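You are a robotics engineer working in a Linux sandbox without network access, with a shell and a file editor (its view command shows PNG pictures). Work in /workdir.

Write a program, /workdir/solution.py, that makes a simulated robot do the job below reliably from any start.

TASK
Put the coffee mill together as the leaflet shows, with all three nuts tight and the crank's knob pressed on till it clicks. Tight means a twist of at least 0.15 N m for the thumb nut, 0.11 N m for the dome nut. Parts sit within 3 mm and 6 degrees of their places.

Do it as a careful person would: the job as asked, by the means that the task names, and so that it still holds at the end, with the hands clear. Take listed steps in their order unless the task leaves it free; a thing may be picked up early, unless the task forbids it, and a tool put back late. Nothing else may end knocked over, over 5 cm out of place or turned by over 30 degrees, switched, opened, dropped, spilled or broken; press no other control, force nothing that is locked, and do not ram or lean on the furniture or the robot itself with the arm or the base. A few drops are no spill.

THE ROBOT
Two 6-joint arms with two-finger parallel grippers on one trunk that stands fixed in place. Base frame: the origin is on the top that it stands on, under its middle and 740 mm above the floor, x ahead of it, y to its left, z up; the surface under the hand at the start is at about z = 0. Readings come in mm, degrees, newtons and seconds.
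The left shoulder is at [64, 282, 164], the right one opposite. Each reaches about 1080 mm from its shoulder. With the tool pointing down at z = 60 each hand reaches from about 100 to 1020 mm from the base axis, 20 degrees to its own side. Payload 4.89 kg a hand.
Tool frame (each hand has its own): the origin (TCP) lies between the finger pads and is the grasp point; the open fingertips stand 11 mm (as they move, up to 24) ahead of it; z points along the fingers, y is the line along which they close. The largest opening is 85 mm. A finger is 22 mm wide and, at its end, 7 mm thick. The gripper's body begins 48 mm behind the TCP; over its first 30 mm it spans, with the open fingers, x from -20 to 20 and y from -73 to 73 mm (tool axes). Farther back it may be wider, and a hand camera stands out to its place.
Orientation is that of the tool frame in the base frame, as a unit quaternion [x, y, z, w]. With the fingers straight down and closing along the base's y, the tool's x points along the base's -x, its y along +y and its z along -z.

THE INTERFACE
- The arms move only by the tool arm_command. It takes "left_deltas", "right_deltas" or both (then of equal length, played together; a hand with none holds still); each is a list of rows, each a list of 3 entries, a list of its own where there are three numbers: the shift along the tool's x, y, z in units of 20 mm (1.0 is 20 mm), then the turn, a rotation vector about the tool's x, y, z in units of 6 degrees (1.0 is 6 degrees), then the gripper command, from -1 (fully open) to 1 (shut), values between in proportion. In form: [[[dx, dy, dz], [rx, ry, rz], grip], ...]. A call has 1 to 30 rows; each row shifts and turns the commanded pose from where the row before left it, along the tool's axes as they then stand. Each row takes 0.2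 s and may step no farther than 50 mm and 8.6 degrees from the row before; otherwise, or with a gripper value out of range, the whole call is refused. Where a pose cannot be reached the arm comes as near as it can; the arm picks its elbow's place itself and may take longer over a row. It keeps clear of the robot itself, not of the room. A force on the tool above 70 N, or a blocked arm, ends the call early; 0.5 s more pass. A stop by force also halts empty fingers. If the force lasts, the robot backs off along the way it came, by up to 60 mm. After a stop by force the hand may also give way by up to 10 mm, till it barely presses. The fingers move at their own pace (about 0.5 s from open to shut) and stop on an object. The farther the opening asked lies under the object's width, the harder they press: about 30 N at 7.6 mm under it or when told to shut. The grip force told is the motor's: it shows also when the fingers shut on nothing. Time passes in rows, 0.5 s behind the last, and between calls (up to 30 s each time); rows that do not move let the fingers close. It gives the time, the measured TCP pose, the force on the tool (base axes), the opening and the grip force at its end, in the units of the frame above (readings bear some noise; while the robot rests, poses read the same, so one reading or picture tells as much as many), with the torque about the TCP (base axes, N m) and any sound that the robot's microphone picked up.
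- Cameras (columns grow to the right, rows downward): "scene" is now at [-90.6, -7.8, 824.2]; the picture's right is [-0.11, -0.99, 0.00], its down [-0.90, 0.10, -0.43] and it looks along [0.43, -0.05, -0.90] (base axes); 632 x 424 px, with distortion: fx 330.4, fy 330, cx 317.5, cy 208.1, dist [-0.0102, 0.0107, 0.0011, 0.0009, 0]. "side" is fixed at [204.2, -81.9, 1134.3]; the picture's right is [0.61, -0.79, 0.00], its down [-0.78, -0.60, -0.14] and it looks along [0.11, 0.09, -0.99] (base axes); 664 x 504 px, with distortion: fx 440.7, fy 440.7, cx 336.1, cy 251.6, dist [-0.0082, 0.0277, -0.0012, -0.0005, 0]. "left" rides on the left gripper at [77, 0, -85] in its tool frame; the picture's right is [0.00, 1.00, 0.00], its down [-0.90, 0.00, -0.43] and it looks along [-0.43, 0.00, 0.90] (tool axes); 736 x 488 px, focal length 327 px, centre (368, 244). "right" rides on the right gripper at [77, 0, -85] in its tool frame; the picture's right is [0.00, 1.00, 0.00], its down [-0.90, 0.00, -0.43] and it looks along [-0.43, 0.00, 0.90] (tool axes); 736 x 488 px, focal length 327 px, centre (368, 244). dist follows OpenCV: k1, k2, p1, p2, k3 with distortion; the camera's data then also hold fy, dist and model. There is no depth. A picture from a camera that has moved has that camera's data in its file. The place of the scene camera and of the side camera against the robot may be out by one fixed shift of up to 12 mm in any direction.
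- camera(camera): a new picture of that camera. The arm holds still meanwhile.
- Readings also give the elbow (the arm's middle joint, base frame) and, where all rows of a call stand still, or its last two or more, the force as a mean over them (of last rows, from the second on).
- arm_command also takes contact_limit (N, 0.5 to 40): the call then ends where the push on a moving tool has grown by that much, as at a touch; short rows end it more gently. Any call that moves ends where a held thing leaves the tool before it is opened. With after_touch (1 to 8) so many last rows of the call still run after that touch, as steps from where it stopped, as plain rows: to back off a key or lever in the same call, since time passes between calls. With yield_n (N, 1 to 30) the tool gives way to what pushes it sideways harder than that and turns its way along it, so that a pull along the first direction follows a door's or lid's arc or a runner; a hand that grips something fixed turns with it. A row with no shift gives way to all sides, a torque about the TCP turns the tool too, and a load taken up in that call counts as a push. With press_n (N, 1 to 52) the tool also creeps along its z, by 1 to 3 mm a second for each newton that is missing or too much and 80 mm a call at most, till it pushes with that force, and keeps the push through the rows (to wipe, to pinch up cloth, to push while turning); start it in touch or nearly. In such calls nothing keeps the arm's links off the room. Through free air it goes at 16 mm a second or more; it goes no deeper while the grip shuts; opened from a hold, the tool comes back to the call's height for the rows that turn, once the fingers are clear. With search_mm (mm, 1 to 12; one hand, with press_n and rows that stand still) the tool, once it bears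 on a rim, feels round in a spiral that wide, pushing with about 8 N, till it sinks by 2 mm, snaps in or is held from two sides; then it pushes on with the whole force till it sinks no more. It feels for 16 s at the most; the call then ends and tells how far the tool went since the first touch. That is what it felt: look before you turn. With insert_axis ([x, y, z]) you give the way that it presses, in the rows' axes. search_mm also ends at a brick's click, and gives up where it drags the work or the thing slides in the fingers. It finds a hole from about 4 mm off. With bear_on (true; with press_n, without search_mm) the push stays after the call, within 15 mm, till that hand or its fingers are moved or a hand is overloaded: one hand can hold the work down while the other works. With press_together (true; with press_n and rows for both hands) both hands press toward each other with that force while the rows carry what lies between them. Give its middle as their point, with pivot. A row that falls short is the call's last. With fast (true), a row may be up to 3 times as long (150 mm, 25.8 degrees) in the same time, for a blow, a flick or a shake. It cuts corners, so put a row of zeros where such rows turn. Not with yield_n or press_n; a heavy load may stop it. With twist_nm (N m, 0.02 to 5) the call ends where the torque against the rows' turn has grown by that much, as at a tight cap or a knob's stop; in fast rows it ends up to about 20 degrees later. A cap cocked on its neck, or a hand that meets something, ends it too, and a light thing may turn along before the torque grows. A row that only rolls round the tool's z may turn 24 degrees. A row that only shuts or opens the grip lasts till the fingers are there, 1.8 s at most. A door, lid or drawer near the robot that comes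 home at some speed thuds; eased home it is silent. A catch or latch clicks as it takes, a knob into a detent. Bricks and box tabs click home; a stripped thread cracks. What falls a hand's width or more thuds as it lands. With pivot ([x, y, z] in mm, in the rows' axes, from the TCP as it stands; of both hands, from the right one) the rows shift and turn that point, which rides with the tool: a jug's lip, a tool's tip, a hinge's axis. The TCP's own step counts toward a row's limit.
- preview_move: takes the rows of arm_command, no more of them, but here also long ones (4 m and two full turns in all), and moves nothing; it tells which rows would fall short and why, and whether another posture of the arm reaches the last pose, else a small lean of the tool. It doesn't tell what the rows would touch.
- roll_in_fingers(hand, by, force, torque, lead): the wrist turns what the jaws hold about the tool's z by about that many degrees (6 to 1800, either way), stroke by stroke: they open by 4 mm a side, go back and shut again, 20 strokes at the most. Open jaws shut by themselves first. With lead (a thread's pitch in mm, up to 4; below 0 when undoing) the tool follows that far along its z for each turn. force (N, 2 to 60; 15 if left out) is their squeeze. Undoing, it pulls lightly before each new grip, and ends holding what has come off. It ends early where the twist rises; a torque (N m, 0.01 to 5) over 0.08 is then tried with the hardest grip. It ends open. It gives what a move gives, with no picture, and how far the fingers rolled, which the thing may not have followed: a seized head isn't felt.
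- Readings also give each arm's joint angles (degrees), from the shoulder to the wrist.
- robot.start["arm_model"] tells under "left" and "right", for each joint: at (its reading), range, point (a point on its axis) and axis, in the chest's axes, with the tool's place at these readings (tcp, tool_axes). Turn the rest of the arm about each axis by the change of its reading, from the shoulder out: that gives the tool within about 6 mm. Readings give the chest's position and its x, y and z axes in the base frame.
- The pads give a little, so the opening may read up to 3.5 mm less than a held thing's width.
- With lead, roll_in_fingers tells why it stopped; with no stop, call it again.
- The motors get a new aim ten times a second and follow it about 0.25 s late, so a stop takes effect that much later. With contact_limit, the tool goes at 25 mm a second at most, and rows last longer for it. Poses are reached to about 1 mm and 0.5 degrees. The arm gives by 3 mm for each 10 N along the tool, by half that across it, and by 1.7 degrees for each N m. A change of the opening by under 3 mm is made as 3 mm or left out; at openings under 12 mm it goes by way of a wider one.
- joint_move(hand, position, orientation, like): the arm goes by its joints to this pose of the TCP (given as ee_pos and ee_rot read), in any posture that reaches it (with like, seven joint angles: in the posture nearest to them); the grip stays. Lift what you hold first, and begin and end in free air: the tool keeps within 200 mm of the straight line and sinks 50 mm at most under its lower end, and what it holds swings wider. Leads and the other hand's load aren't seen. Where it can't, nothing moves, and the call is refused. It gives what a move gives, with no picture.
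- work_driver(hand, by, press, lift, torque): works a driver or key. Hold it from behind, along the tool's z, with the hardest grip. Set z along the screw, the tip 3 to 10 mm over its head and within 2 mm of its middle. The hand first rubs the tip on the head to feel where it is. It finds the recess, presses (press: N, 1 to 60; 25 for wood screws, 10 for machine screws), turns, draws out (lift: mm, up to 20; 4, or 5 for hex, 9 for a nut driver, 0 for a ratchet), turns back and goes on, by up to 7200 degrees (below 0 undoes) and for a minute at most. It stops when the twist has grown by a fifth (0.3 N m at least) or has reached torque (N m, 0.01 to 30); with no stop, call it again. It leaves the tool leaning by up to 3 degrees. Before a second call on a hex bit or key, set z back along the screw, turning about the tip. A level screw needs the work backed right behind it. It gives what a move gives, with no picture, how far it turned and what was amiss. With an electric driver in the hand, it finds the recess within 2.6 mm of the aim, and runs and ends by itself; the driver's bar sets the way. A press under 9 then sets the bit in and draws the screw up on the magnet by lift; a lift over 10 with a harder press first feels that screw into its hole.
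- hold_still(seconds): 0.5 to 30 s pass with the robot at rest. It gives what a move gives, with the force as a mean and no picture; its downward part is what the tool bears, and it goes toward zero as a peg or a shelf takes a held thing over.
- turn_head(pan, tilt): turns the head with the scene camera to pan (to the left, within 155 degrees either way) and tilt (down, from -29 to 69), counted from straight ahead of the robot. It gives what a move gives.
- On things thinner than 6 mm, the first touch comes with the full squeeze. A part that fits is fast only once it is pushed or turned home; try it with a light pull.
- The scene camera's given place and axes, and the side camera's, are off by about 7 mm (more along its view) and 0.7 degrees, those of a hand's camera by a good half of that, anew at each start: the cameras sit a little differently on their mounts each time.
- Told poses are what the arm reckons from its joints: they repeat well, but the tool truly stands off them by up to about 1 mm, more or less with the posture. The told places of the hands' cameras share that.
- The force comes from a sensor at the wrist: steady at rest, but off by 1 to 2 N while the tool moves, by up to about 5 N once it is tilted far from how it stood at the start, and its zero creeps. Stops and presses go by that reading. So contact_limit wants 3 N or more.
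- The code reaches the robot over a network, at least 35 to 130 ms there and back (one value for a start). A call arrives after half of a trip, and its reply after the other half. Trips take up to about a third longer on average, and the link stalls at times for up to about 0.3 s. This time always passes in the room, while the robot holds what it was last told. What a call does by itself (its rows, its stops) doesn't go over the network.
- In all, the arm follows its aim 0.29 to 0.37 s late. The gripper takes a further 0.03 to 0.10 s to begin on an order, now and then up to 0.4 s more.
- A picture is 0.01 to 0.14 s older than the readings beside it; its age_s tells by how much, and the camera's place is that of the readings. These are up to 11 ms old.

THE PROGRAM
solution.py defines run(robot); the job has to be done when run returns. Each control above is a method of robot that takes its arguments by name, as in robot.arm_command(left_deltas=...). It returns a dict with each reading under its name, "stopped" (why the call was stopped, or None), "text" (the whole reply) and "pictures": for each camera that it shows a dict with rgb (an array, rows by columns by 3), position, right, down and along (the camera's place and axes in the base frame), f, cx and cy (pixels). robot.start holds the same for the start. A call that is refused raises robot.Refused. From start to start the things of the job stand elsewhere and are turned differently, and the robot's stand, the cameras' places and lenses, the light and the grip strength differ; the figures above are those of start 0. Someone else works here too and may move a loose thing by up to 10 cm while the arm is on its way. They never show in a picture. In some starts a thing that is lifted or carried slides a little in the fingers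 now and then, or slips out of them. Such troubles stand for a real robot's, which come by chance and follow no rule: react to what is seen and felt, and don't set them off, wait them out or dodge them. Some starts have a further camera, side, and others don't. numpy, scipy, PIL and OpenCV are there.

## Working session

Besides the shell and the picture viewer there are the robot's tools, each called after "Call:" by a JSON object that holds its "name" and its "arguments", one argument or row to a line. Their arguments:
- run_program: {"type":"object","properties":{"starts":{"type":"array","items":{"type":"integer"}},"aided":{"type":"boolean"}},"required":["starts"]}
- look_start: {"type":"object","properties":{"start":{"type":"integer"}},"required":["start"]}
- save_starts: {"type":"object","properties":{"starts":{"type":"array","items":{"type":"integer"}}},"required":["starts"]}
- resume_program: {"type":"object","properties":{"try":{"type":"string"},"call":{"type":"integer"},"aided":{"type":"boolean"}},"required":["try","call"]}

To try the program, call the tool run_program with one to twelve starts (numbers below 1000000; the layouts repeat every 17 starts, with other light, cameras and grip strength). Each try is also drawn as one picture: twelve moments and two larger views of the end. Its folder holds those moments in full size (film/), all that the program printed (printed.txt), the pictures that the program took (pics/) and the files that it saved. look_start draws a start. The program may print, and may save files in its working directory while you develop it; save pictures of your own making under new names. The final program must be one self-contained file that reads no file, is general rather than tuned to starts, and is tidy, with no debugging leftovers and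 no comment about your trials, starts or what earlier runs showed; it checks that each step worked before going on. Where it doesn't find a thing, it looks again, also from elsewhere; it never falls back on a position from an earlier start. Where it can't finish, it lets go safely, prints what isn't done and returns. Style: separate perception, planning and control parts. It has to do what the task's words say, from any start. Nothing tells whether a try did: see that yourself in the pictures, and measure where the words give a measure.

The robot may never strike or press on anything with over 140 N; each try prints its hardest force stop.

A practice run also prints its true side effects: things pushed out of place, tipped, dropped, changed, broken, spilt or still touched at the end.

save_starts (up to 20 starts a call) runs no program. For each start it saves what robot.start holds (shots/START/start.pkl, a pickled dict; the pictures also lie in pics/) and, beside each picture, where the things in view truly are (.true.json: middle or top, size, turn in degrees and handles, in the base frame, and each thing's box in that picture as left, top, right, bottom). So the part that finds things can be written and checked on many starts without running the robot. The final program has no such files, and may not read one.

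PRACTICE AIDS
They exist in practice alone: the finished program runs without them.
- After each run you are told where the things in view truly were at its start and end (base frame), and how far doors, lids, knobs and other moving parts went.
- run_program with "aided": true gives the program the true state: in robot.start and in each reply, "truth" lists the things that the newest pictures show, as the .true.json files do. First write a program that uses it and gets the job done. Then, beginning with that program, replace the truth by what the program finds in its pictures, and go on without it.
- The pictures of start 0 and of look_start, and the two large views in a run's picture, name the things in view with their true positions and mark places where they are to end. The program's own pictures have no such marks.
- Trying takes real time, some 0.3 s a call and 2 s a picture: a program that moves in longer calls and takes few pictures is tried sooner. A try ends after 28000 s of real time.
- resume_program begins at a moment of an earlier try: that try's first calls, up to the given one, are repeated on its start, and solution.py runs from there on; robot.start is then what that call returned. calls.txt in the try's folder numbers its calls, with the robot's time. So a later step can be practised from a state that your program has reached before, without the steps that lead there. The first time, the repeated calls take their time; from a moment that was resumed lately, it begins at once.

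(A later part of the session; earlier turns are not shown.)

```bash
cd /workdir && cat src/35_search.py src/40_planning.py
```

```text
TALL = 280.0


class Overview:
    """Pictures laid over one another on level planes over a rectangle of the table."""
    RIM = 48

    def __init__(self, pictures, low, high):
        self.pictures, self.chart, self.layers = pictures, Chart(2.0, low, high), {}
        self.wide = Chart(2.0, np.subtract(low, 2 * self.RIM), np.add(high, 2 * self.RIM + 2))

    def layer(self, height):
        """The two channels of the mean edge field at this height."""
        if height not in self.layers:
            masks = [picture.laid(picture.clear, self.wide, height)[..., None] > 0.99 for picture in self.pictures]
            field = sum(edge_field(picture.laid(picture.tones, self.wide, height), 0.06) * mask
                        for picture, mask in zip(self.pictures, masks))
            self.layers[height] = cv2.split(cv2.GaussianBlur(np.float32(field / (sum(masks) + 0.7)), (0, 0), 0.7))
        return self.layers[height]

    def response(self, points, tangents):
        """For each cell, how well the pictures' edges run along these edges if they are put there."""
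        total, (rows, columns) = np.zeros(self.chart.shape, np.float32), self.chart.shape
        weights = doubled(unit(tangents[:, :2]) * [1, -1]) / len(points)
        for (i, j), z, pair in zip(np.round(points[:, :2] / 2).astype(int) + self.RIM, points[:, 2], weights):
            for plane, weight in zip(self.layer(5 * round(z / 5)), pair):
                cv2.scaleAdd(plane[i:i + rows, j:j + columns], weight, total, total)
        return total

    def likely_places(self, kind, rest):
        """Where the part's view from above fits, best first, as a level frame at its middle and its pose."""
        rest = shift(*-apply(rest, kind.solid.middle)[:2]) @ rest
        points, tangents = kind.solid.edges(apply(inverse(rest), (0, 0, 5000)))
        few = np.random.default_rng(0).permutation(len(points))[:90]
        points, tangents = apply(rest, points[few]), tangents[few] @ rest[:3, :3].T
        step = min(20.0, 230 / np.linalg.norm(points[:, :2], axis=1).max())
        yaws = np.arange(0, kind.period or 360, step) if kind.shows_turn(rest) else np.zeros(1)
        peaks = []
        for sector in np.array_split(yaws, min(len(yaws), 6)):
            responses = np.array([self.response(apply(turn("z", yaw), points), apply(turn("z", yaw), tangents))
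                                  for yaw in sector])
            best = responses.max(axis=0)
            tops = (best == cv2.dilate(best, np.ones((11, 11), np.uint8))) & (best > 0.1)
            peaks += zip(-best[tops], *self.chart.places[tops].T, sector[responses[:, tops].argmax(axis=0)])
        return ((flat_pose(*peak[1:]), flat_pose(*peak[1:]) @ rest) for peak in sorted(peaks))

    def find(self, kind, known, likely_rest, fitted=()):
        """The pose of a part of this kind, with the things `fitted` to it, clear of the `known` ones; else None.

        Places far from the known things count less, since the parts of one kit lie together.
        """
        others = [(thing.kind.solid, thing.pose) for thing in known]
        taken = np.zeros(self.chart.shape, np.uint8)
        for solid, pose in others:
            cells = np.transpose(self.chart.cells(apply(pose, solid.skin[::7]))[::-1])
            cv2.fillConvexPoly(taken, cv2.convexHull(cells.astype(np.int32)), 1)
        best = (0.0, None)
        for rest in sorted(kind.rests, key=lambda rest: rest is not likely_rest):
            clear = (place for place in self.likely_places(kind, rest)
                     if taken[self.chart.cells(apply(place[1], kind.solid.skin[::50]))].mean() < 0.15)
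            alike = (place for place in itertools.islice(clear, 80)
                     if miscolour(kind, place[1], self.pictures, others) < 0.25)
            for count, (frame, pose) in enumerate(alike):
                if count >= (30 if best[0] < (0.6 if rest is likely_rest else 0.4) else 6):
                    break
                score, pose = self.weigh(kind, frame, pose, fitted, others)
                if others:
                    middle = np.mean([place[:2, 3] for _, place in others], axis=0)
                    score -= max(0.0, np.linalg.norm(pose[:2, 3] - middle) - 540) / 300
                if score > 0.33 and score + 0.08 * (rest is likely_rest) > best[0]:
                    best = (score + 0.08 * (rest is likely_rest), pose)
        return best[1]

    def weigh(self, kind, frame, pose, fitted, others):
        """Fits a part into the pictures near this pose; returns how well edges and colour agree, and the pose."""
        members = [(kind.solid, pose)] + [(solid, pose @ local) for solid, local in fitted]
        turns, span = kind.shows_turn(pose), np.arange(-3, 3.1, 1.0)
        match = Match(members, frame, self.pictures, others)
        match.scan(span, span, 0, 0, 0, 2 * span[::2] if turns else 0).refine((2, 2, 0.1, 0, 0, 2 * turns)).rate()
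        return (match.share > 0.5) * match.support - miscolour(kind, match.pose, self.pictures, others), match.pose


def miscolour(kind, pose, pictures, others):
    """How little the colour at this pose, taken against the table round it, is that of the kind: 0 to about 1."""
    skin = apply(pose, kind.solid.skin[::len(kind.solid.skin) // 100])
    middle, angles = skin.mean(axis=0), np.linspace(0, 2 * np.pi, 40)
    radius = np.linalg.norm((skin - middle)[:, :2], axis=1).max() + 14
    ring = middle * [1, 1, 0] + radius * np.c_[np.cos(angles), np.sin(angles), 0 * angles]
    points, body = np.vstack([0.85 * skin + 0.15 * middle, ring]), np.arange(len(skin) + len(ring)) < len(skin)
    differences = []
    for picture in pictures:
        pixels, eye = picture.pixels(points), picture.pose[:3, 3]
        seen = sample(picture.clear, pixels[None])[0] > 0.99
        for solid, place in others + [(kind.solid, pose)] if seen.any() else ():
            hidden = solid.hides(apply(inverse(place), points), apply(inverse(place), eye))
            seen &= ~hidden | (body & (place is pose))
        if seen[body].mean() > 0.5 and seen[~body].mean() > 0.2:
            tones = sample(picture.tones, pixels[None])[0]
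            differences.append(np.median(tones[seen & body], axis=0) - np.median(tones[seen & ~body], axis=0))
    if not differences:
        return 1.0
    red, green, blue = np.median(differences, axis=0)
    misses = np.abs(np.subtract((green, red - green, blue - green), kind.tint)) / (0.3, 0.08, 0.07)
    return 0.12 * np.linalg.norm(np.maximum(misses / (1.6 if kind.shiny else 1.0) - 0.7, 0))


def bare_share(pictures, things, chart):
    """For each cell the share of its views that show the table's own colour, and how many views it has."""
    middle = Chart(8.0, (100, -450), (450, 450))
    chromas = [np.log(rgb[..., ::2] / rgb[..., 1:2]) for rgb in
               (cv2.GaussianBlur(picture.rgb.astype(np.float32), (0, 0), 1.2) + 3 for picture in pictures)]
    samples = [p.laid(chroma, middle, 0)[p.laid(p.clear, middle, 0) > 0.99] for p, chroma in zip(pictures, chromas)]
    bare, counted, views = np.zeros((3, *chart.shape), np.float32)
    for picture, chroma in zip(pictures, chromas):
        table = np.median(np.vstack([part for p, part in zip(pictures, samples) if p.mount is picture.mount]), axis=0)
        uncovered = picture.clear.copy()
        for thing in things:
            pixels = np.clip(picture.pixels(apply(thing.pose, thing.kind.solid.skin[::7])), -3000, 3000)
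            cv2.fillConvexPoly(uncovered, cv2.convexHull(pixels.astype(np.int32)), 0)
        valid = picture.laid(cv2.erode(uncovered, np.ones((11, 11), np.uint8)), chart, 0) > 0.99
        alike = np.abs(chroma - table) < (0.11, 0.14)
        bare += valid * picture.laid(np.float32(alike[..., 1] & (alike[..., 0] | (picture.rgb[..., 0] > 245))), chart, 0)
        counted += valid
        views += picture.laid(picture.clear, chart, 0) > 0.99
    return np.where(counted > 0, bare / np.maximum(counted, 1), 1.0), views


def obstacle_heights(pictures, things, chart):
    """How high, cell by cell, whatever is not one of the `things` may reach.

    Broad things ahead are taken for leaflets, whose fronts lean back; the rest to be low near the parts, else tall.
    """
    def square(size):
        return np.ones((int(size / chart.cell) | 1,) * 2, np.uint8)

    share, views = bare_share(pictures, things, chart)
    x, y = np.moveaxis(chart.places, -1, 0)
    covered = cv2.morphologyEx(np.uint8((share < 0.4) | (views == 0) & (x > 250)), cv2.MORPH_OPEN, square(12))
    cores = cv2.morphologyEx(cv2.morphologyEx(covered, cv2.MORPH_CLOSE, square(20)), cv2.MORPH_OPEN, square(90))
    broad = (cores | covered & cv2.dilate(cores, square(60))) & (x > 250)
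    front = ndimage.minimum_filter1d(np.where(broad, x, np.inf).min(axis=0), len(square(60)))
    leaflets = np.clip(4 + 2.7 * (x - front), 0, TALL) * (broad.cumsum(axis=0) > 0)
    sides = [thing.pose[1, 3] for thing in things]
    rest = cv2.dilate(covered * (broad == 0), square(9)) * np.where((y > min(sides) - 150) & (y < max(sides) + 150), 55, TALL)
    return np.maximum(leaflets, rest)


def lintel_contrast(picture, case_pose):
    """How much the colour changes across the line where the top of the case's opening should be."""
    across, heights = np.meshgrid(np.arange(-40, 41, 2.0), np.arange(49, 63.1, 1.0))
    pixels = picture.pixels(apply(case_pose, np.dstack([across, np.full(across.shape, -58.0), heights])))
    tones = sample(picture.tones, pixels)
    return float(np.median(np.linalg.norm(tones[5:] - tones[:-5], axis=2), axis=1).max())


# =============================================================================
# Planning
# =============================================================================

class Kinematics:
    """Closed-form kinematics of one arm, elbow up and wrist down."""
    UPPER, FORE, OFFSET, WRIST, TOOL = 425.0, 392.0, 134.0, 100.0, 242.0
    LIMITS = np.array([[-165, 165], [-90, 107], [10, 160], [-60, 265], [22, 158], [-170, 170]], float)

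    def __init__(self, start, hand):
        self.side = -1.0 if hand == "left" else 1.0
        self.shoulder = np.add(start["arm_model"][hand]["point"][0], start["chest position"])

    def solve(self, pose):
        """Joint angles for a tool pose, or None where it is out of reach."""
        x_axis, z_axis = pose[:3, 0], pose[:3, 2]
        wrist = pose[:3, 3] - self.TOOL * z_axis - self.shoulder
        radius = np.hypot(wrist[0], wrist[1])
        if radius < self.OFFSET + 40:
            return None
        heading = np.arctan2(wrist[1], wrist[0]) - np.arcsin(self.side * self.OFFSET / radius)
        ahead = np.array([np.cos(heading), np.sin(heading), 0.0])
        across = np.array([-ahead[1], ahead[0], 0.0])
        roll = np.arcsin(np.clip(-self.side * z_axis @ across, -1, 1))
        pitch = np.arctan2(-z_axis @ ahead, -z_axis[2])
        link = np.cos(pitch) * ahead - [0, 0, np.sin(pitch)]
        out, up = (wrist - self.WRIST * link) @ ahead, (wrist - self.WRIST * link)[2]
        bend = (out ** 2 + up ** 2 - self.UPPER ** 2 - self.FORE ** 2) / (2 * self.UPPER * self.FORE)
        if abs(bend) > 1:
            return None
        elbow = np.arccos(bend)
        lift = np.arctan2(out, up) - np.arctan2(self.FORE * np.sin(elbow), self.UPPER + self.FORE * bend)
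        spin = np.arctan2(link @ pose[:3, 1], -link @ x_axis)
        joints = np.degrees([self.side * heading, lift, elbow, lift + elbow - pitch, np.pi / 2 + roll, self.side * spin])
        inside = np.all(joints >= self.LIMITS[:, 0]) and np.all(joints <= self.LIMITS[:, 1])
        return joints if inside else None

    def frames(self, joints):
        """Frames at the shoulder, the elbow, the three joints of the wrist and the tool."""
        base, lift, elbow, nod, roll, spin = joints
        shoulder = shift(*self.shoulder) @ turn("z", self.side * base)
        fore = shoulder @ turn("y", lift) @ shift(z=self.UPPER) @ turn("y", elbow)
        first = fore @ shift(z=self.FORE) @ turn("y", -nod)
        second = first @ shift(y=self.side * self.OFFSET)
        third = second @ shift(x=self.WRIST) @ turn("x", self.side * (90 - roll)) @ turn("y", 180)
        return shoulder, fore, first, second, third, third @ turn("z", self.side * spin) @ shift(z=self.TOOL)

    def links(self, joints):
        """The arm as capsules, one row each: two ends and a radius.  Rows 0 to 2 are base, shoulder and upper arm."""
        frames = self.frames(joints)
        shoulder, elbow, first, second, third = (frame[:3, 3] for frame in frames[:5])
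        out = self.side * frames[0][:3, 1]
        hand = apply(frames[5], [(0, 0, -262), (0, 0, -170), (0, 0, -170), (0, 0, -100), (0, -50, -65), (0, 50, -65),
                                 (0, -47, -40), (0, -47, 3), (0, 47, -40), (0, 47, 3), (-44, 0, -105), (80, 0, -98)])
        ends = np.vstack([shoulder * [1, 1, 0], shoulder, shoulder, shoulder + 150 * out, shoulder + 138 * out,
                          elbow + 138 * out, elbow + 150 * out, elbow, elbow, first, first, second, second, third, hand])
        return np.c_[ends.reshape(-1, 6), [65, 62, 48, 62, 40, 42, 42, 40, 40, 24, 12, 12, 22]]


def capsule_gap(these, those):
    """The narrowest gap between two sets of capsules."""
    points, radii = beads(these)
    offsets, runs = points[:, None] - those[:, :3], those[:, 3:6] - those[:, :3]
    along = np.clip((offsets * runs).sum(-1) / (runs * runs).sum(-1), 0, 1)
    return (np.linalg.norm(offsets - along[..., None] * runs, axis=-1) - radii[:, None] - those[:, 6]).min()


class Room:
    """How high whatever stands on the table reaches, cell by cell; a hand is clear where it stays above that."""
    CHART = Chart(1.5, (-150, -720), (780, 720))
    BOOM = np.array([[-5.0, 0, 108, -100, 0, 825, 0]])
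    MAST = np.array([[0, 0, 0, 0, 0, 20, 48], [-45, 0, 80, 45, 0, 80, 36], [*BOOM[0, :6], 30]])

    def __init__(self, fixed, things, depth):
        self.heights, self.depth, self.grown = fixed.copy(), depth, {}
        for thing in things:
            points = apply(thing.pose, thing.kind.solid.skin)
            np.maximum.at(self.heights, self.CHART.cells(points), points[:, 2].astype(np.float32))

    @classmethod
    def round_robot(cls, heights):
        """Guessed heights of what stands about, with the robot's mast put in and room left under its shoulders."""
        x, y = np.moveaxis(cls.CHART.places, -1, 0)
        mast = np.maximum(48 * (np.hypot(x, y) < 52), 108 * ((np.abs(x) < 74) & (np.abs(y) < 29)))
        ceiling = np.where(np.hypot(x - 60, np.abs(y) - 420) < 222, 90, TALL)
        return np.maximum(np.minimum(heights, ceiling), mast).astype(np.float32)

    def sinks(self, points, margin):
        """How deep each point lies in things that are grown sideways by `margin`."""
        if margin not in self.grown:
            size = 2 * int(round(margin / self.CHART.cell)) + 1
            self.grown[margin] = cv2.dilate(self.heights, cv2.getStructuringElement(cv2.MORPH_ELLIPSE, (size, size)))
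        return self.grown[margin][self.CHART.cells(points)] - points[..., 2]

    def crowding(self, tools, gap):
        """For each tool pose a cost that grows as the hand nears something; infinite where it would touch."""
        tools = np.asarray(tools, np.float32)
        points = Gripper.skin(round(gap)) @ tools[:, :3, :3].transpose(0, 2, 1) + tools[:, None, :3, 3]
        cost = sum(np.minimum((self.sinks(points - [0, 0, drop], wide) > 0).sum(axis=1) ** 0.5 / 12, 1.5) * weight
                   for wide, drop, weight in ((8, 0, 1.0), (20, 0, 0.5)))
        touches = (self.sinks(points, 3).max(axis=1) > -0.6) | (points[..., 0].max(axis=1) > self.depth)
        return np.where(touches, np.inf, cost)


class Reach:
    """Judges the poses of one arm while the other, given by its links, stands still."""

    def __init__(self, kinematics, other, room):
        self.kinematics, self.other, self.room = kinematics, other, room

    def strain(self, joints):
        """A cost that grows as the arm nears the robot, the room or its limits; infinite where it cannot go."""
        if joints is None:
            return np.inf
        links = self.kinematics.links(joints)
        wrist, radii = beads(links[4:8])
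        if (wrist[:, 0] + radii).max() > self.room.depth or self.room.sinks(wrist - [0, 0, 55], 45).max() > 0:
            return np.inf
        shoulder = np.linspace(links[1, :3], links[1, :3] + 1.13 * (links[1, 3:6] - links[1, :3]), 6)
        if self.room.sinks(shoulder - [0, 0, 66], 45).max() > 0:
            return np.inf
        gap = min(capsule_gap(links[2:], self.other) - 8, capsule_gap(links[5:], links[:3]),
                  capsule_gap(links[3:], Room.BOOM) - 5)
        limits = Kinematics.LIMITS
        play = min((joints - limits[:, 0]).min(), (limits[:, 1] - joints).min())
        return np.inf if gap < 24 else max(0.0, 1 - (gap - 24) / 30) * 3 + max(0.0, 1 - play / 12)

    def effort(self, tools):
        """The greatest strain over poses that lie near one another, and the joints at the first."""
        first, worst = self.kinematics.solve(tools[0]), 0.0
        for tool in tools:
            joints = self.kinematics.solve(tool)
            worst = max(worst, self.strain(joints))
            if worst == np.inf or np.abs(joints - first).max() > 90:
                return np.inf, None
        return worst, first

    def stretch(self, tools):
        """How many of these poses the arm can run through from the first on, and the greatest strain on the way."""
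        worst, last = 0.0, self.kinematics.solve(tools[0])
        for count, tool in enumerate(tools):
            joints = self.kinematics.solve(tool)
            if self.strain(joints) == np.inf or np.abs(joints - last).max() > 30:
                return count, worst
            worst, last = max(worst, self.strain(joints)), joints
        return len(tools), worst

    def passable(self, joints, skin):
        """Whether the arm, with the points `skin` riding on its tool, has a wide berth in each of these postures."""
        for posture in joints:
            points = apply(self.kinematics.frames(posture)[5], skin)
            if (self.room.sinks(points, 20).max() > -14 or points[:, 0].max() > self.room.depth
                    or self.strain(posture) == np.inf):
                return False
        return True

    def route(self, start, end, skin):
        """Legs from `start` to `end`: straight up, across by the joints, straight down."""
        side = -self.kinematics.side
        places = [(x, side * y, 300) for x, y in ((400, 150), (380, 300), (300, 60), (340, 420))]
        inward = [[shift(*(place - pose[:3, 3])) @ pose for pose in (start, end)] for place in places]
        detours = ([[]] + [[pose] for pair in inward for pose in pair] + inward
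                   + [[tool_pose(place, yaw)] for place in places for yaw in (0, 90, -90)])
        for detour in detours:
            for height in np.arange(min(start[2, 3], end[2, 3]), 441, 20):
                stops = [raised(pose, max(0, height - pose[2, 3])) for pose in [start] + detour + [end]]
                corners = [self.kinematics.solve(pose) for pose in stops]
                if any(corner is None for corner in corners):
                    continue
                joints = np.vstack([np.linspace(a, b, 2 + int(np.abs(b - a).max() / 3))
                                    for a, b in zip(corners, corners[1:])])
                if self.passable(joints[[0, -1, len(joints) // 2]], skin) and self.passable(joints, skin):
                    return [between(start, stops[0], 48), self.sweep(corners), between(stops[-1], end, 48)]
        return None

    def sweep(self, corners):
        """Tool poses, one row apart, on the way through these postures."""
        fine = [self.kinematics.frames(joints)[5] for a, b in zip(corners, corners[1:])
                for joints in np.linspace(a, b, 2 + int(np.abs(b - a).max() * 1.5))]
        poses = [fine[0]]
        for pose, following in zip(fine[1:], fine[2:]):
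            step = inverse(poses[-1]) @ following
            if np.linalg.norm(step[:3, 3]) > 47 or np.trace(step) - 2 < 2 * np.cos(np.radians(8.2)):
                poses.append(pose)
        return poses[1:] + [fine[-1]]


class Stop:
    """Places to take a part from or to put it, as (pose, cost) pairs, and how the arms can hold it there.

    `way` are shifts in the base frame that the hand has to be able to make from there.
    """

    def __init__(self, places, room, reaches, way=((0, 0, 70),)):
        self.places, self.room, self.reaches = sorted(places, key=lambda place: place[1]), room, reaches
        self.way, self.known = [shift(*step) for step in ((0, 0, 0),) + tuple(way)], {}

    def holds(self, grasp):
        """For each arm that can, the ways to use this grasp here, as (cost, joints, pose of the part)."""
        if grasp not in self.known:
            found = self.known[grasp] = {}
            places = [(pose, cost) for pose, cost in self.places if grasp.suits(pose)][:120]
            costs = self.room.crowding([pose @ grasp.tool for pose, _ in places], grasp.opening) if places else []
            for cost, k in sorted((a + places[k][1], k) for k, a in enumerate(costs) if a < np.inf):
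                for arm, reach in self.reaches.items():
                    if len(found.get(arm, ())) < 24:
                        strain, joints = reach.effort([step @ places[k][0] @ grasp.tool for step in self.way])
                        if strain < np.inf:
                            found.setdefault(arm, []).append((cost + strain, joints, places[k][0]))
        return self.known[grasp]


class Transfer(typing.NamedTuple):
    """A planned pick and place: the arm, its grasp, the part's pose when taken and when set down."""
    cost: float
    arm: object
    grasp: Grasp
    source: np.ndarray
    goal: np.ndarray


def cheapest_transfer(source, target, grasps):
    """The best way from one Stop to another with one of the grasps; None if there is none."""
    best = None
    for grasp in grasps:
        if best is not None and grasp.cost > best.cost - 1.0:
            break
        for arm, picks in source.holds(grasp).items():
            places = target.holds(grasp).get(arm, ())
            for (first, taking, start), (second, setting, goal) in itertools.product(picks, places):
                travel = np.abs(taking - arm.joints).max() + np.abs(setting - taking).max()
                cost = grasp.cost + first + second + travel / 200 + 0.3 * arm.parked
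                if best is None or cost < best.cost:
                    best = Transfer(cost, arm, grasp, start, goal)
    return best


class Errand:
    """Plans the moves of one part while all else stands still.

    `room` holds all else; `spare` also holds the places that are kept free; `near` is where it is wanted.
    """

    def __init__(self, thing, room, spare, reaches, near):
        self.thing, self.kind, self.room, self.spare, self.reaches, self.near = (
            thing, thing.kind, room, spare, reaches, near)
        self.here = self.stop([(thing.pose, 0.0)])

    def stop(self, places):
        return Stop([(pose @ spin, cost) for pose, cost in places for spin in self.kind.spins_in(pose)],
                    self.room, self.reaches)

    def within_reach(self):
        return any(self.here.holds(grasp) for grasp in self.kind.grasps)

    def free_spots(self, rest):
        """Places, best first, where the part can lie in pose `rest` with room all round and in easy reach."""
        solid, spots = self.kind.solid, []
        outline = apply(rest, solid.skin[::len(solid.skin) // 150]) * [1, 1, 0]
        yaws = np.arange(0, self.kind.period or 360, 30) if self.kind.shows_turn(rest) else [0]
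        for x, y, yaw in itertools.product(np.arange(230, self.room.depth - 110, 25), np.arange(-450, 451, 25), yaws):
            pose = flat_pose(x, y, yaw) @ shift(*-outline.mean(axis=0))
            points, place = apply(pose, outline), pose[:2, 3]
            if np.hypot(x - 60, abs(y) - 420) > 285 and self.spare.sinks(points, 20).max() <= 0:
                crowded = sum((self.spare.sinks(points, margin) > 0).mean() ** 0.3 for margin in (32, 45))
                travel = np.linalg.norm(place - self.thing.pose[:2, 3]) + np.linalg.norm(place - self.near)
                spots.append((pose @ rest, crowded + travel / 500 + abs(x - 340) / 300, (x, y, yaw)))
        chosen = []
        for pose, cost, (x, y, yaw) in sorted(spots, key=lambda spot: spot[1]):
            if all(yaw != other[2] or np.hypot(x - other[0], y - other[1]) > 55 for other in chosen):
                chosen.append((x, y, yaw))
                yield pose, cost

    def aside(self):
        """A transfer to any free spot."""
        for rest in self.kind.rests_toward(self.thing.pose):
            plan = cheapest_transfer(self.here, self.stop(itertools.islice(self.free_spots(rest), 60)), self.kind.grasps)
            if plan is not None:
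                return plan
        return None

    def relay(self, target, grasps):
        """A transfer to a spot from which the part can go on to `target`, at once or by further spots."""
        for rest in self.kind.rests_toward(self.thing.pose):
            onward = ((pose, cost, cheapest_transfer(self.stop([(pose, 0.0)]), target, grasps))
                      for pose, cost in itertools.islice(self.free_spots(rest), 150))
            spots = ((pose, cost + 0.7 * plan.cost) for pose, cost, plan in onward if plan is not None)
            target, grasps = self.stop(itertools.islice(spots, 120 // len(self.kind.spins_in(rest)) // 2 + 4)), self.kind.grasps
            plan = cheapest_transfer(self.here, target, grasps)
            if plan is not None:
                return plan
        return None


def footprint(low, high, step=10.0):
    """Points all over a rectangle on the table."""
    axes = [np.linspace(a, b, 2 + int((b - a) / step)) for a, b in zip(low[:2], high[:2])]
    return np.stack(np.meshgrid(*axes, [0.0]), -1).reshape(-1, 3)


def stands(case, loose, room):
    """Poses for the case with a lane for the drawer before it, best first, each with the parts that are in the way."""
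    under = footprint((-66, -66), (66, 66))
    lane = footprint((-56, -205), (56, -66))
    rooms = [Room(np.zeros_like(room.heights), [thing], room.depth) for thing in loose]
    grid = itertools.product(np.arange(260, room.depth - 200, 20), np.arange(-100, 101, 20), np.arange(0, 360, 15))
    poses = np.array([case.footing] + [flat_pose(*place) for place in grid])
    under, lane = (points @ poses[:, :3, :3].transpose(0, 2, 1) + poses[:, None, :3, 3] for points in (under, lane))
    costs = np.hypot(poses[:, 0, 3] - 330, poses[:, 1, 3]) / 200
    costs[1:] += 1.2 + np.abs([wrap(yaw_of(pose) - yaw_of(poses[0])) for pose in poses[1:]]) / 500
    costs[(room.sinks(under, 20).max(axis=1) > 0) | (room.sinks(lane, 20).max(axis=1) > 0)] = np.inf
    blocked = []
    for thing, alone in zip(loose, rooms):
        covered = alone.sinks(under, 20).max(axis=1) > 0
        covered[0] = False
        in_lane = alone.sinks(lane, 45 if alone.heights.max() > 60 else 14).max(axis=1) > 0
        blocked.append(covered | (in_lane & (thing.kind is not DRAWER)))
    costs += np.sum(blocked, axis=0)
    for k in np.argsort(costs)[:np.isfinite(costs).sum()]:
        yield poses[k], [thing for thing, flags in zip(loose, blocked) if flags[k]]
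```

```bash
cd /workdir && cat src/50_arm.py src/60_hands.py
```

```text
# =============================================================================
# Control
# =============================================================================

class Arm:
    """One arm: sends its commands and keeps track of where it was told to be."""
    STROKE = 312.0

    def __init__(self, robot, hand):
        self.robot, self.hand = robot, hand
        self.kinematics, self.mount = Kinematics(robot.start, hand), Mount()
        self.berths = [tool_pose((420, -y * self.kinematics.side, 380)) for y in range(320, 461, 35)]
        self.parking, self.sounds = self.berths[0], []
        self.read(robot.start)
        self.aim, self.opening, self.grasp, self.taken = self.pose, 85.0, None, None

    def read(self, reply):
        reading = {key[len(self.hand) + 1:]: value for key, value in reply.items() if key.startswith(self.hand)}
        self.pose = shift(*reading["ee_pos"])
        self.pose[:3, :3] = Rotation.from_quat(reading["ee_rot"]).as_matrix()
        self.force, self.moment = np.array(reading["contact_force"]), np.array(reading["moment"])
        self.gap, self.joints = reading["finger_gap"], np.delete(reading["joint angles"], 2)
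        self.stopped, self.text = reply.get("stopped"), reply.get("text", "")
        self.sounds += [line for line in self.text.splitlines() if line.startswith("heard")]

    @property
    def parked(self):
        return np.linalg.norm(self.aim[:3, 3] - self.parking[:3, 3]) < 10

    @property
    def wound(self):
        """How far the wrist is rolled from its middle, in the sense that tightens a nut."""
        return self.kinematics.side * self.joints[5]

    def heard(self, *words):
        return any(word in sound for word in words for sound in self.sounds)

    def send(self, control, **arguments):
        try:
            self.read(getattr(self.robot, control)(**arguments))
        except self.robot.Refused as refusal:
            self.aim = self.pose
            raise StepFailed(f"the robot refused a command: {refusal}") from refusal

    def play(self, poses, **options):
        """Runs the tool through these poses; tells whether it got to the last."""
        for first in range(0, len(poses), 30):
            rows = []
            for pose in poses[first:first + 30]:
                step, self.aim = untwist(inverse(self.aim) @ pose).round(6), pose
                rows.append([list(step[:3] / 20), list(step[3:] / 6), float(1 - self.opening / 42.5)])
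            self.send("arm_command", **{self.hand + "_deltas": rows}, **options)
            if not (self.stopped or options or self.on_aim(1 + np.abs(rows[-1][:2]).max())):
                self.send("hold_still", seconds=0.7)
            if self.stopped or not self.on_aim(1 + np.abs(rows[-1][:2]).max()):
                self.aim = self.pose
                return False
        return True

    def on_aim(self, slack):
        miss = untwist(inverse(self.aim) @ self.pose)
        return np.linalg.norm(miss[:3]) < 3.5 * slack and np.linalg.norm(miss[3:]) < 2.5 * slack

    def move(self, *poses):
        stops = [self.aim, *poses]
        return self.play([pose for a, b in zip(stops, stops[1:]) for pose in between(a, b)] + stops[-1:])

    def feel(self, *poses, force=5.0, step=5.0):
        """Moves slowly through the poses and stops at a touch; tells whether it got to the last.

        The tool rests a little off its aim; the same offset is taken out of the new aims.
        """
        lag = np.clip(self.aim[:3, 3] - self.pose[:3, 3], -1.2, 1.2)
        stops = [self.aim] + [shift(*lag) @ pose for pose in poses]
        return self.play([pose for a, b in zip(stops, stops[1:]) for pose in between(a, b, step)], contact_limit=force)

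    def press(self, force, poses=None, **options):
        """Pushes straight down, standing still otherwise or going through the poses."""
        axis = [float(value) for value in -self.aim[2, :3]]
        self.play(poses or [self.aim] * 3, press_n=force, insert_axis=axis, **options)
        self.aim = self.pose

    def jaws(self, opening):
        self.opening = float(np.clip(opening, 0, 85))
        self.play([self.aim])

    def spin(self, degrees, opening, first=None, **options):
        """Sets the jaws, goes to the pose `first` if one is given, and rolls the wrist."""
        self.opening, start = opening, self.aim if first is None else first
        angles = np.linspace(0, degrees, 2 + int(abs(degrees) / 23.9))
        return self.play([self.aim] + [start @ turn("z", angle) for angle in angles], **options)

    def roll(self, degrees, **options):
        self.send("roll_in_fingers", hand=self.hand, by=degrees, **options)
        self.aim, self.opening = self.pose, float(np.clip(self.gap, 0, 85))

    def look(self):
        picture = Picture(self.robot.camera(camera=self.hand)["pictures"][self.hand], self.mount, self.gap)
        self.pose = picture.tool
        return picture


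class Lost(StepFailed):
    """A part is not where it was thought to be; it is marked as astray."""

    def __init__(self, thing, why):
        super().__init__(f"the {thing.kind.name} {why}")
        thing.lose()


class Workshop:
    """Both arms and what is known of the table; moves, takes and sets down parts."""

    def __init__(self, robot):
        self.robot, self.arms = robot, [Arm(robot, hand) for hand in HANDS]
        self.things, self.reserved, self.fixed, self.depth = [], [], Room.round_robot(TALL), 610.0

    def one(self, kind):
        return next(thing for thing in self.things if thing.kind is kind)

    def other(self, arm):
        return self.arms[arm is self.arms[0]]

    def load(self, arm):
        return next((thing for thing in self.things if thing.holder is arm), None)

    def group(self, thing):
        """The thing and all that is fitted to it."""
        return [thing] + [part for fitted in self.things if fitted.holder is thing for part in self.group(fitted)]

    def scenery(self, without=()):
        return [(thing.kind.solid, thing.pose) for thing in self.things if thing not in without]

    def room(self, without=(), extra=()):
        standing = [thing for thing in self.things if thing not in without and thing.holder not in self.arms]
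        return Room(self.fixed, standing + list(extra), self.depth)

    def reaches(self, room):
        """For each arm, what it can reach while the other is parked."""
        parked = {arm: arm.kinematics.links(arm.kinematics.solve(arm.parking)) for arm in self.arms}
        return {arm: Reach(arm.kinematics, parked[self.other(arm)], room) for arm in self.arms}

    # -- moving ---------------------------------------------------------------

    def travel(self, arm, pose, opening=None, alone=True):
        """Takes the tool to `pose` over everything on the table; if `alone`, the other arm is parked first."""
        other, load = self.other(arm), self.load(arm)
        if alone and not other.parked:
            self.travel(other, other.parking, alone=False)
        skin = Gripper.skin(round(max(arm.gap, opening or 0)))[::2]
        if load:
            skin = np.vstack([skin, apply(load.local, load.kind.solid.skin[::len(load.kind.solid.skin) // 300])])
        reach = Reach(arm.kinematics, other.kinematics.links(other.joints), self.room())
        for _ in range(2):
            legs = reach.route(arm.aim, pose, skin)
            if legs is None:
                raise StepFailed(f"the {arm.hand} arm has no clear way to {pose[:3, 3].round()}")
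            arrived = True
            if opening is not None and abs(opening - arm.opening) > 1:
                if legs[0][-1][2, 3] > arm.aim[2, 3] + 2:
                    arrived = arm.play(legs.pop(0))
                arm.opening = opening if arrived else arm.opening
            arrived = arrived and arm.play([stop for leg in legs for stop in leg + leg[-1:]] + [pose])
            self.check_hold(arm)
            if arrived:
                return
            if arm.stopped:
                break
        raise StepFailed(f"the {arm.hand} arm stopped on its way: {arm.stopped or 'it fell short'}")

    def go_to_any(self, options, opening=None):
        """Takes the handiest arm to the best of the (pose, cost) options; returns that arm, None if none can."""
        reaches, found = self.reaches(self.room()), []
        for arm, (pose, cost) in itertools.product(self.arms, options):
            strain, joints = reaches[arm].effort([pose])
            if strain < np.inf and reaches[arm].passable([joints], Gripper.skin(85)[::4]):
                busy = arm.parked + 5 * bool(self.load(arm))
                found.append((cost + strain + busy + np.abs(joints - arm.joints).max() / 200, arm, pose))
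        if not found:
            return None
        _, arm, pose = min(found, key=lambda option: option[0])
        self.travel(arm, pose, None if self.load(arm) else opening)
        return arm

    def choose_parking(self):
        """Lets each arm wait as far out as its shoulder can swing without meeting a part."""
        for arm, reach in self.reaches(self.room()).items():
            arm.parking = arm.berths[max(0, reach.stretch(arm.berths)[0] - 1)]

    def check_hold(self, arm):
        load = self.load(arm)
        if load and arm.gap < max(arm.grasp.width - 6, 0.25 * arm.grasp.width):
            raise Lost(load, "slipped out of the fingers")

    # -- measuring ------------------------------------------------------------

    def spot(self, thing, pictures, within=8.0):
        """Measures a thing that stands on the table, with all that is fitted to it; tells whether it was seen."""
        group = self.group(thing)
        members = [(part.kind.solid, part.pose) for part in group]
        turns = thing.kind.shows_turn(thing.pose)
        span = np.arange(-within, within + 0.1, 1.0)
        match = Match(members, thing.footing, pictures, self.scenery(group))
        match.scan(span, span, 0, 0, 0, np.linspace(-0.8, 0.8, 7) * within if turns else 0)
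        match.refine((2, 2, 0.3 if thing.kind is CASE else 0.1, 0, 0, 2 * turns)).rate()
        seen = match.support > 0.35 and match.share > 0.1
        if seen:
            thing.local = match.pose
        return seen

    def in_fingers(self, arm, picture):
        """A match for the held part that moves along the pads, along their closing line and upward."""
        load, middle = self.load(arm), apply(arm.pose, arm.grasp.middle)
        return Match([(load.kind.solid, load.pose)], shift(*middle) @ turn("z", tool_yaw(arm.pose)), [picture])

    def gauge_gripped(self, arm):
        """Measures where the fingers have taken a part that still stands."""
        load = self.load(arm)
        match = self.in_fingers(arm, arm.look()).scan(np.arange(-4, 4.1, 0.5), 0, 0, 0, 0, 0, blur=1.0)
        match.refine((1, 0.3, 0, 0, 0, 0.5 * bool(load.kind.period)), (3, 2, 2, 1.5)).rate()
        if match.support > 0.3:
            load.hand_to(arm, match.pose)
        arm.taken = load.local

    def gauge_carried(self, arm, picture):
        """Measures whether the part has slid down or swung in the fingers; tells whether it has by much."""
        load = self.load(arm)
        spin = 0.3 * bool(load.kind.period)
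        firm = self.in_fingers(arm, picture).refine((0.15, 0.2, 0.15, 0, 0.1, spin), (2, 2, 1.5, 1.5)).rate()
        slid = self.in_fingers(arm, picture)
        slid.scan(0, 0, np.arange(-12, 2.1, 0.5), 0, np.arange(-14, 14.1, 2.0), 0, blur=1.0)
        slid.refine((0.2, 0.2, 1.5, 0.3, 1.5, spin), (3, 2, 2, 1.5)).rate()
        match = slid if slid.support > firm.support + 0.08 else firm
        if match.support > 0.3:
            load.hand_to(arm, match.pose)
        drift = untwist(inverse(arm.taken) @ load.local)
        return np.linalg.norm(drift[:3]) > 2.5 or np.linalg.norm(drift[3:5]) > 3

    # -- taking and setting down ----------------------------------------------

    def grip(self, arm, thing, grasp, tool, height):
        """Comes down from `height` over the pose `tool` and shuts the fingers on the thing there."""
        arm.feel(raised(tool, height), tool, force=8.0)
        why = "is not free: the fingers met something on their way down"
        if arm.pose[2, 3] < tool[2, 3] + 2.5:
            arm.jaws(0)
            arm.grasp, why = grasp, f"is not as it seemed: the fingers closed to {arm.gap:.1f} mm on it"
            if max(grasp.width - 4, 0.25 * grasp.width) < arm.gap < grasp.width + 2:
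                return
            arm.jaws(grasp.opening)
        arm.move(raised(tool, height))
        raise Lost(thing, why) if thing.holder is None else StepFailed(f"the {thing.kind.name} {why}")

    def take(self, thing, plan):
        """Grips the thing as planned, after a last look at it."""
        arm, grasp = plan.arm, plan.grasp
        thing.local = plan.source
        tool = thing.pose @ grasp.tool
        top = apply(thing.pose, thing.kind.solid.skin)[:, 2].max()
        height = np.clip(top + 45 - tool[2, 3], 40, 80)
        self.travel(arm, raised(tool, height), grasp.opening)
        if not self.spot(thing, [arm.look()], 12):
            raise Lost(thing, "is no longer in its place")
        tool = thing.pose @ grasp.tool
        self.grip(arm, thing, grasp, tool, height)
        off = apply(inverse(arm.pose), tool[:3, 3])
        thing.holder, thing.local = arm, shift(off[0], 0, off[2]) @ inverse(grasp.tool)
        self.gauge_gripped(arm)

    def release(self, arm, holder=None, pose=None):
        self.load(arm).hand_to(holder, pose)
        arm.jaws(arm.grasp.opening)

    def set_down(self, arm, goal):
        """Stands what the arm holds on the table."""
        thing = self.load(arm)
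        self.travel(arm, raised(goal, 25) @ inverse(thing.local))
        self.gauge_carried(arm, arm.look())
        arm.feel(raised(goal, 12) @ inverse(thing.local), raised(goal, -5) @ inverse(thing.local),
                 force=8.0 if thing.kind is CASE else 4.0)
        self.check_hold(arm)
        if thing.pose[2, 3] - goal[2, 3] > 10:
            self.reserved.append(Thing(thing.kind, goal))
            raise StepFailed(f"the {thing.kind.name} came down on something")
        self.release(arm, None, goal)

    def carry(self, thing, plan):
        self.take(thing, plan)
        self.set_down(plan.arm, plan.goal)

    def put_away(self, arm):
        """Sets what the arm holds on a free spot."""
        thing = self.load(arm)
        errand = self.errand(thing)
        for rest in thing.kind.rests:
            holds = errand.stop(itertools.islice(errand.free_spots(rest), 60)).holds(arm.grasp).get(arm)
            if holds:
                return self.set_down(arm, min(holds, key=lambda hold: hold[0])[2])
        raise StepFailed(f"there is no free spot for the {thing.kind.name}")

    # -- fetching -------------------------------------------------------------

    def errand(self, thing, without=(), extra=()):
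        """Planning for one part, as if the things in `without` were gone and those in `extra` were there."""
        room = self.room([thing, *without], extra)
        spare = self.room([thing, *without], [*extra, *self.reserved])
        return Errand(thing, room, spare, self.reaches(room), self.one(CASE).pose[:2, 3])

    def make_room(self, thing):
        """Moves away a neighbour that keeps the hands from the thing."""
        loose = [part for part in self.things if part.holder is None and part is not thing and part.kind is not CASE]
        loose.sort(key=lambda part: np.linalg.norm(part.pose[:2, 3] - thing.pose[:2, 3]))
        for count in range(1, 4):
            if self.errand(thing, loose[:count]).within_reach():
                for part in reversed(loose[:count]):
                    plan = self.errand(part).aside()
                    if plan is not None:
                        return self.carry(part, plan)
        raise StepFailed(f"no hand can get at the {thing.kind.name}")

    def move_aside(self, thing):
        for _ in range(4):
            plan = self.errand(thing).aside()
            if plan is not None:
                return self.carry(thing, plan)
            self.make_room(thing)
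        raise StepFailed(f"there is no free spot for the {thing.kind.name}")

    def fetch(self, thing, grasps, places, way, arms=None):
        """Takes the thing so that it can be brought to one of the places at the mill, by other spots if need be."""
        for attempt in range(6):
            errand = self.errand(thing)
            reaches = {arm: errand.reaches[arm] for arm in arms or self.arms}
            target = Stop(places, self.room([thing] + self.group(self.one(CASE))), reaches, way)
            if not any(target.holds(grasp) for grasp in grasps):
                break
            plan = cheapest_transfer(errand.here, target, grasps) if thing.upright else None
            relay = errand.relay(target, grasps) if plan is None or plan.cost - plan.grasp.cost > 5 + attempt else None
            if relay is not None:
                self.carry(thing, relay)
            elif plan is not None:
                self.take(thing, plan)
                return plan
            else:
                self.make_room(thing)
        raise StepFailed(f"no hand can bring the {thing.kind.name} to its place")
```

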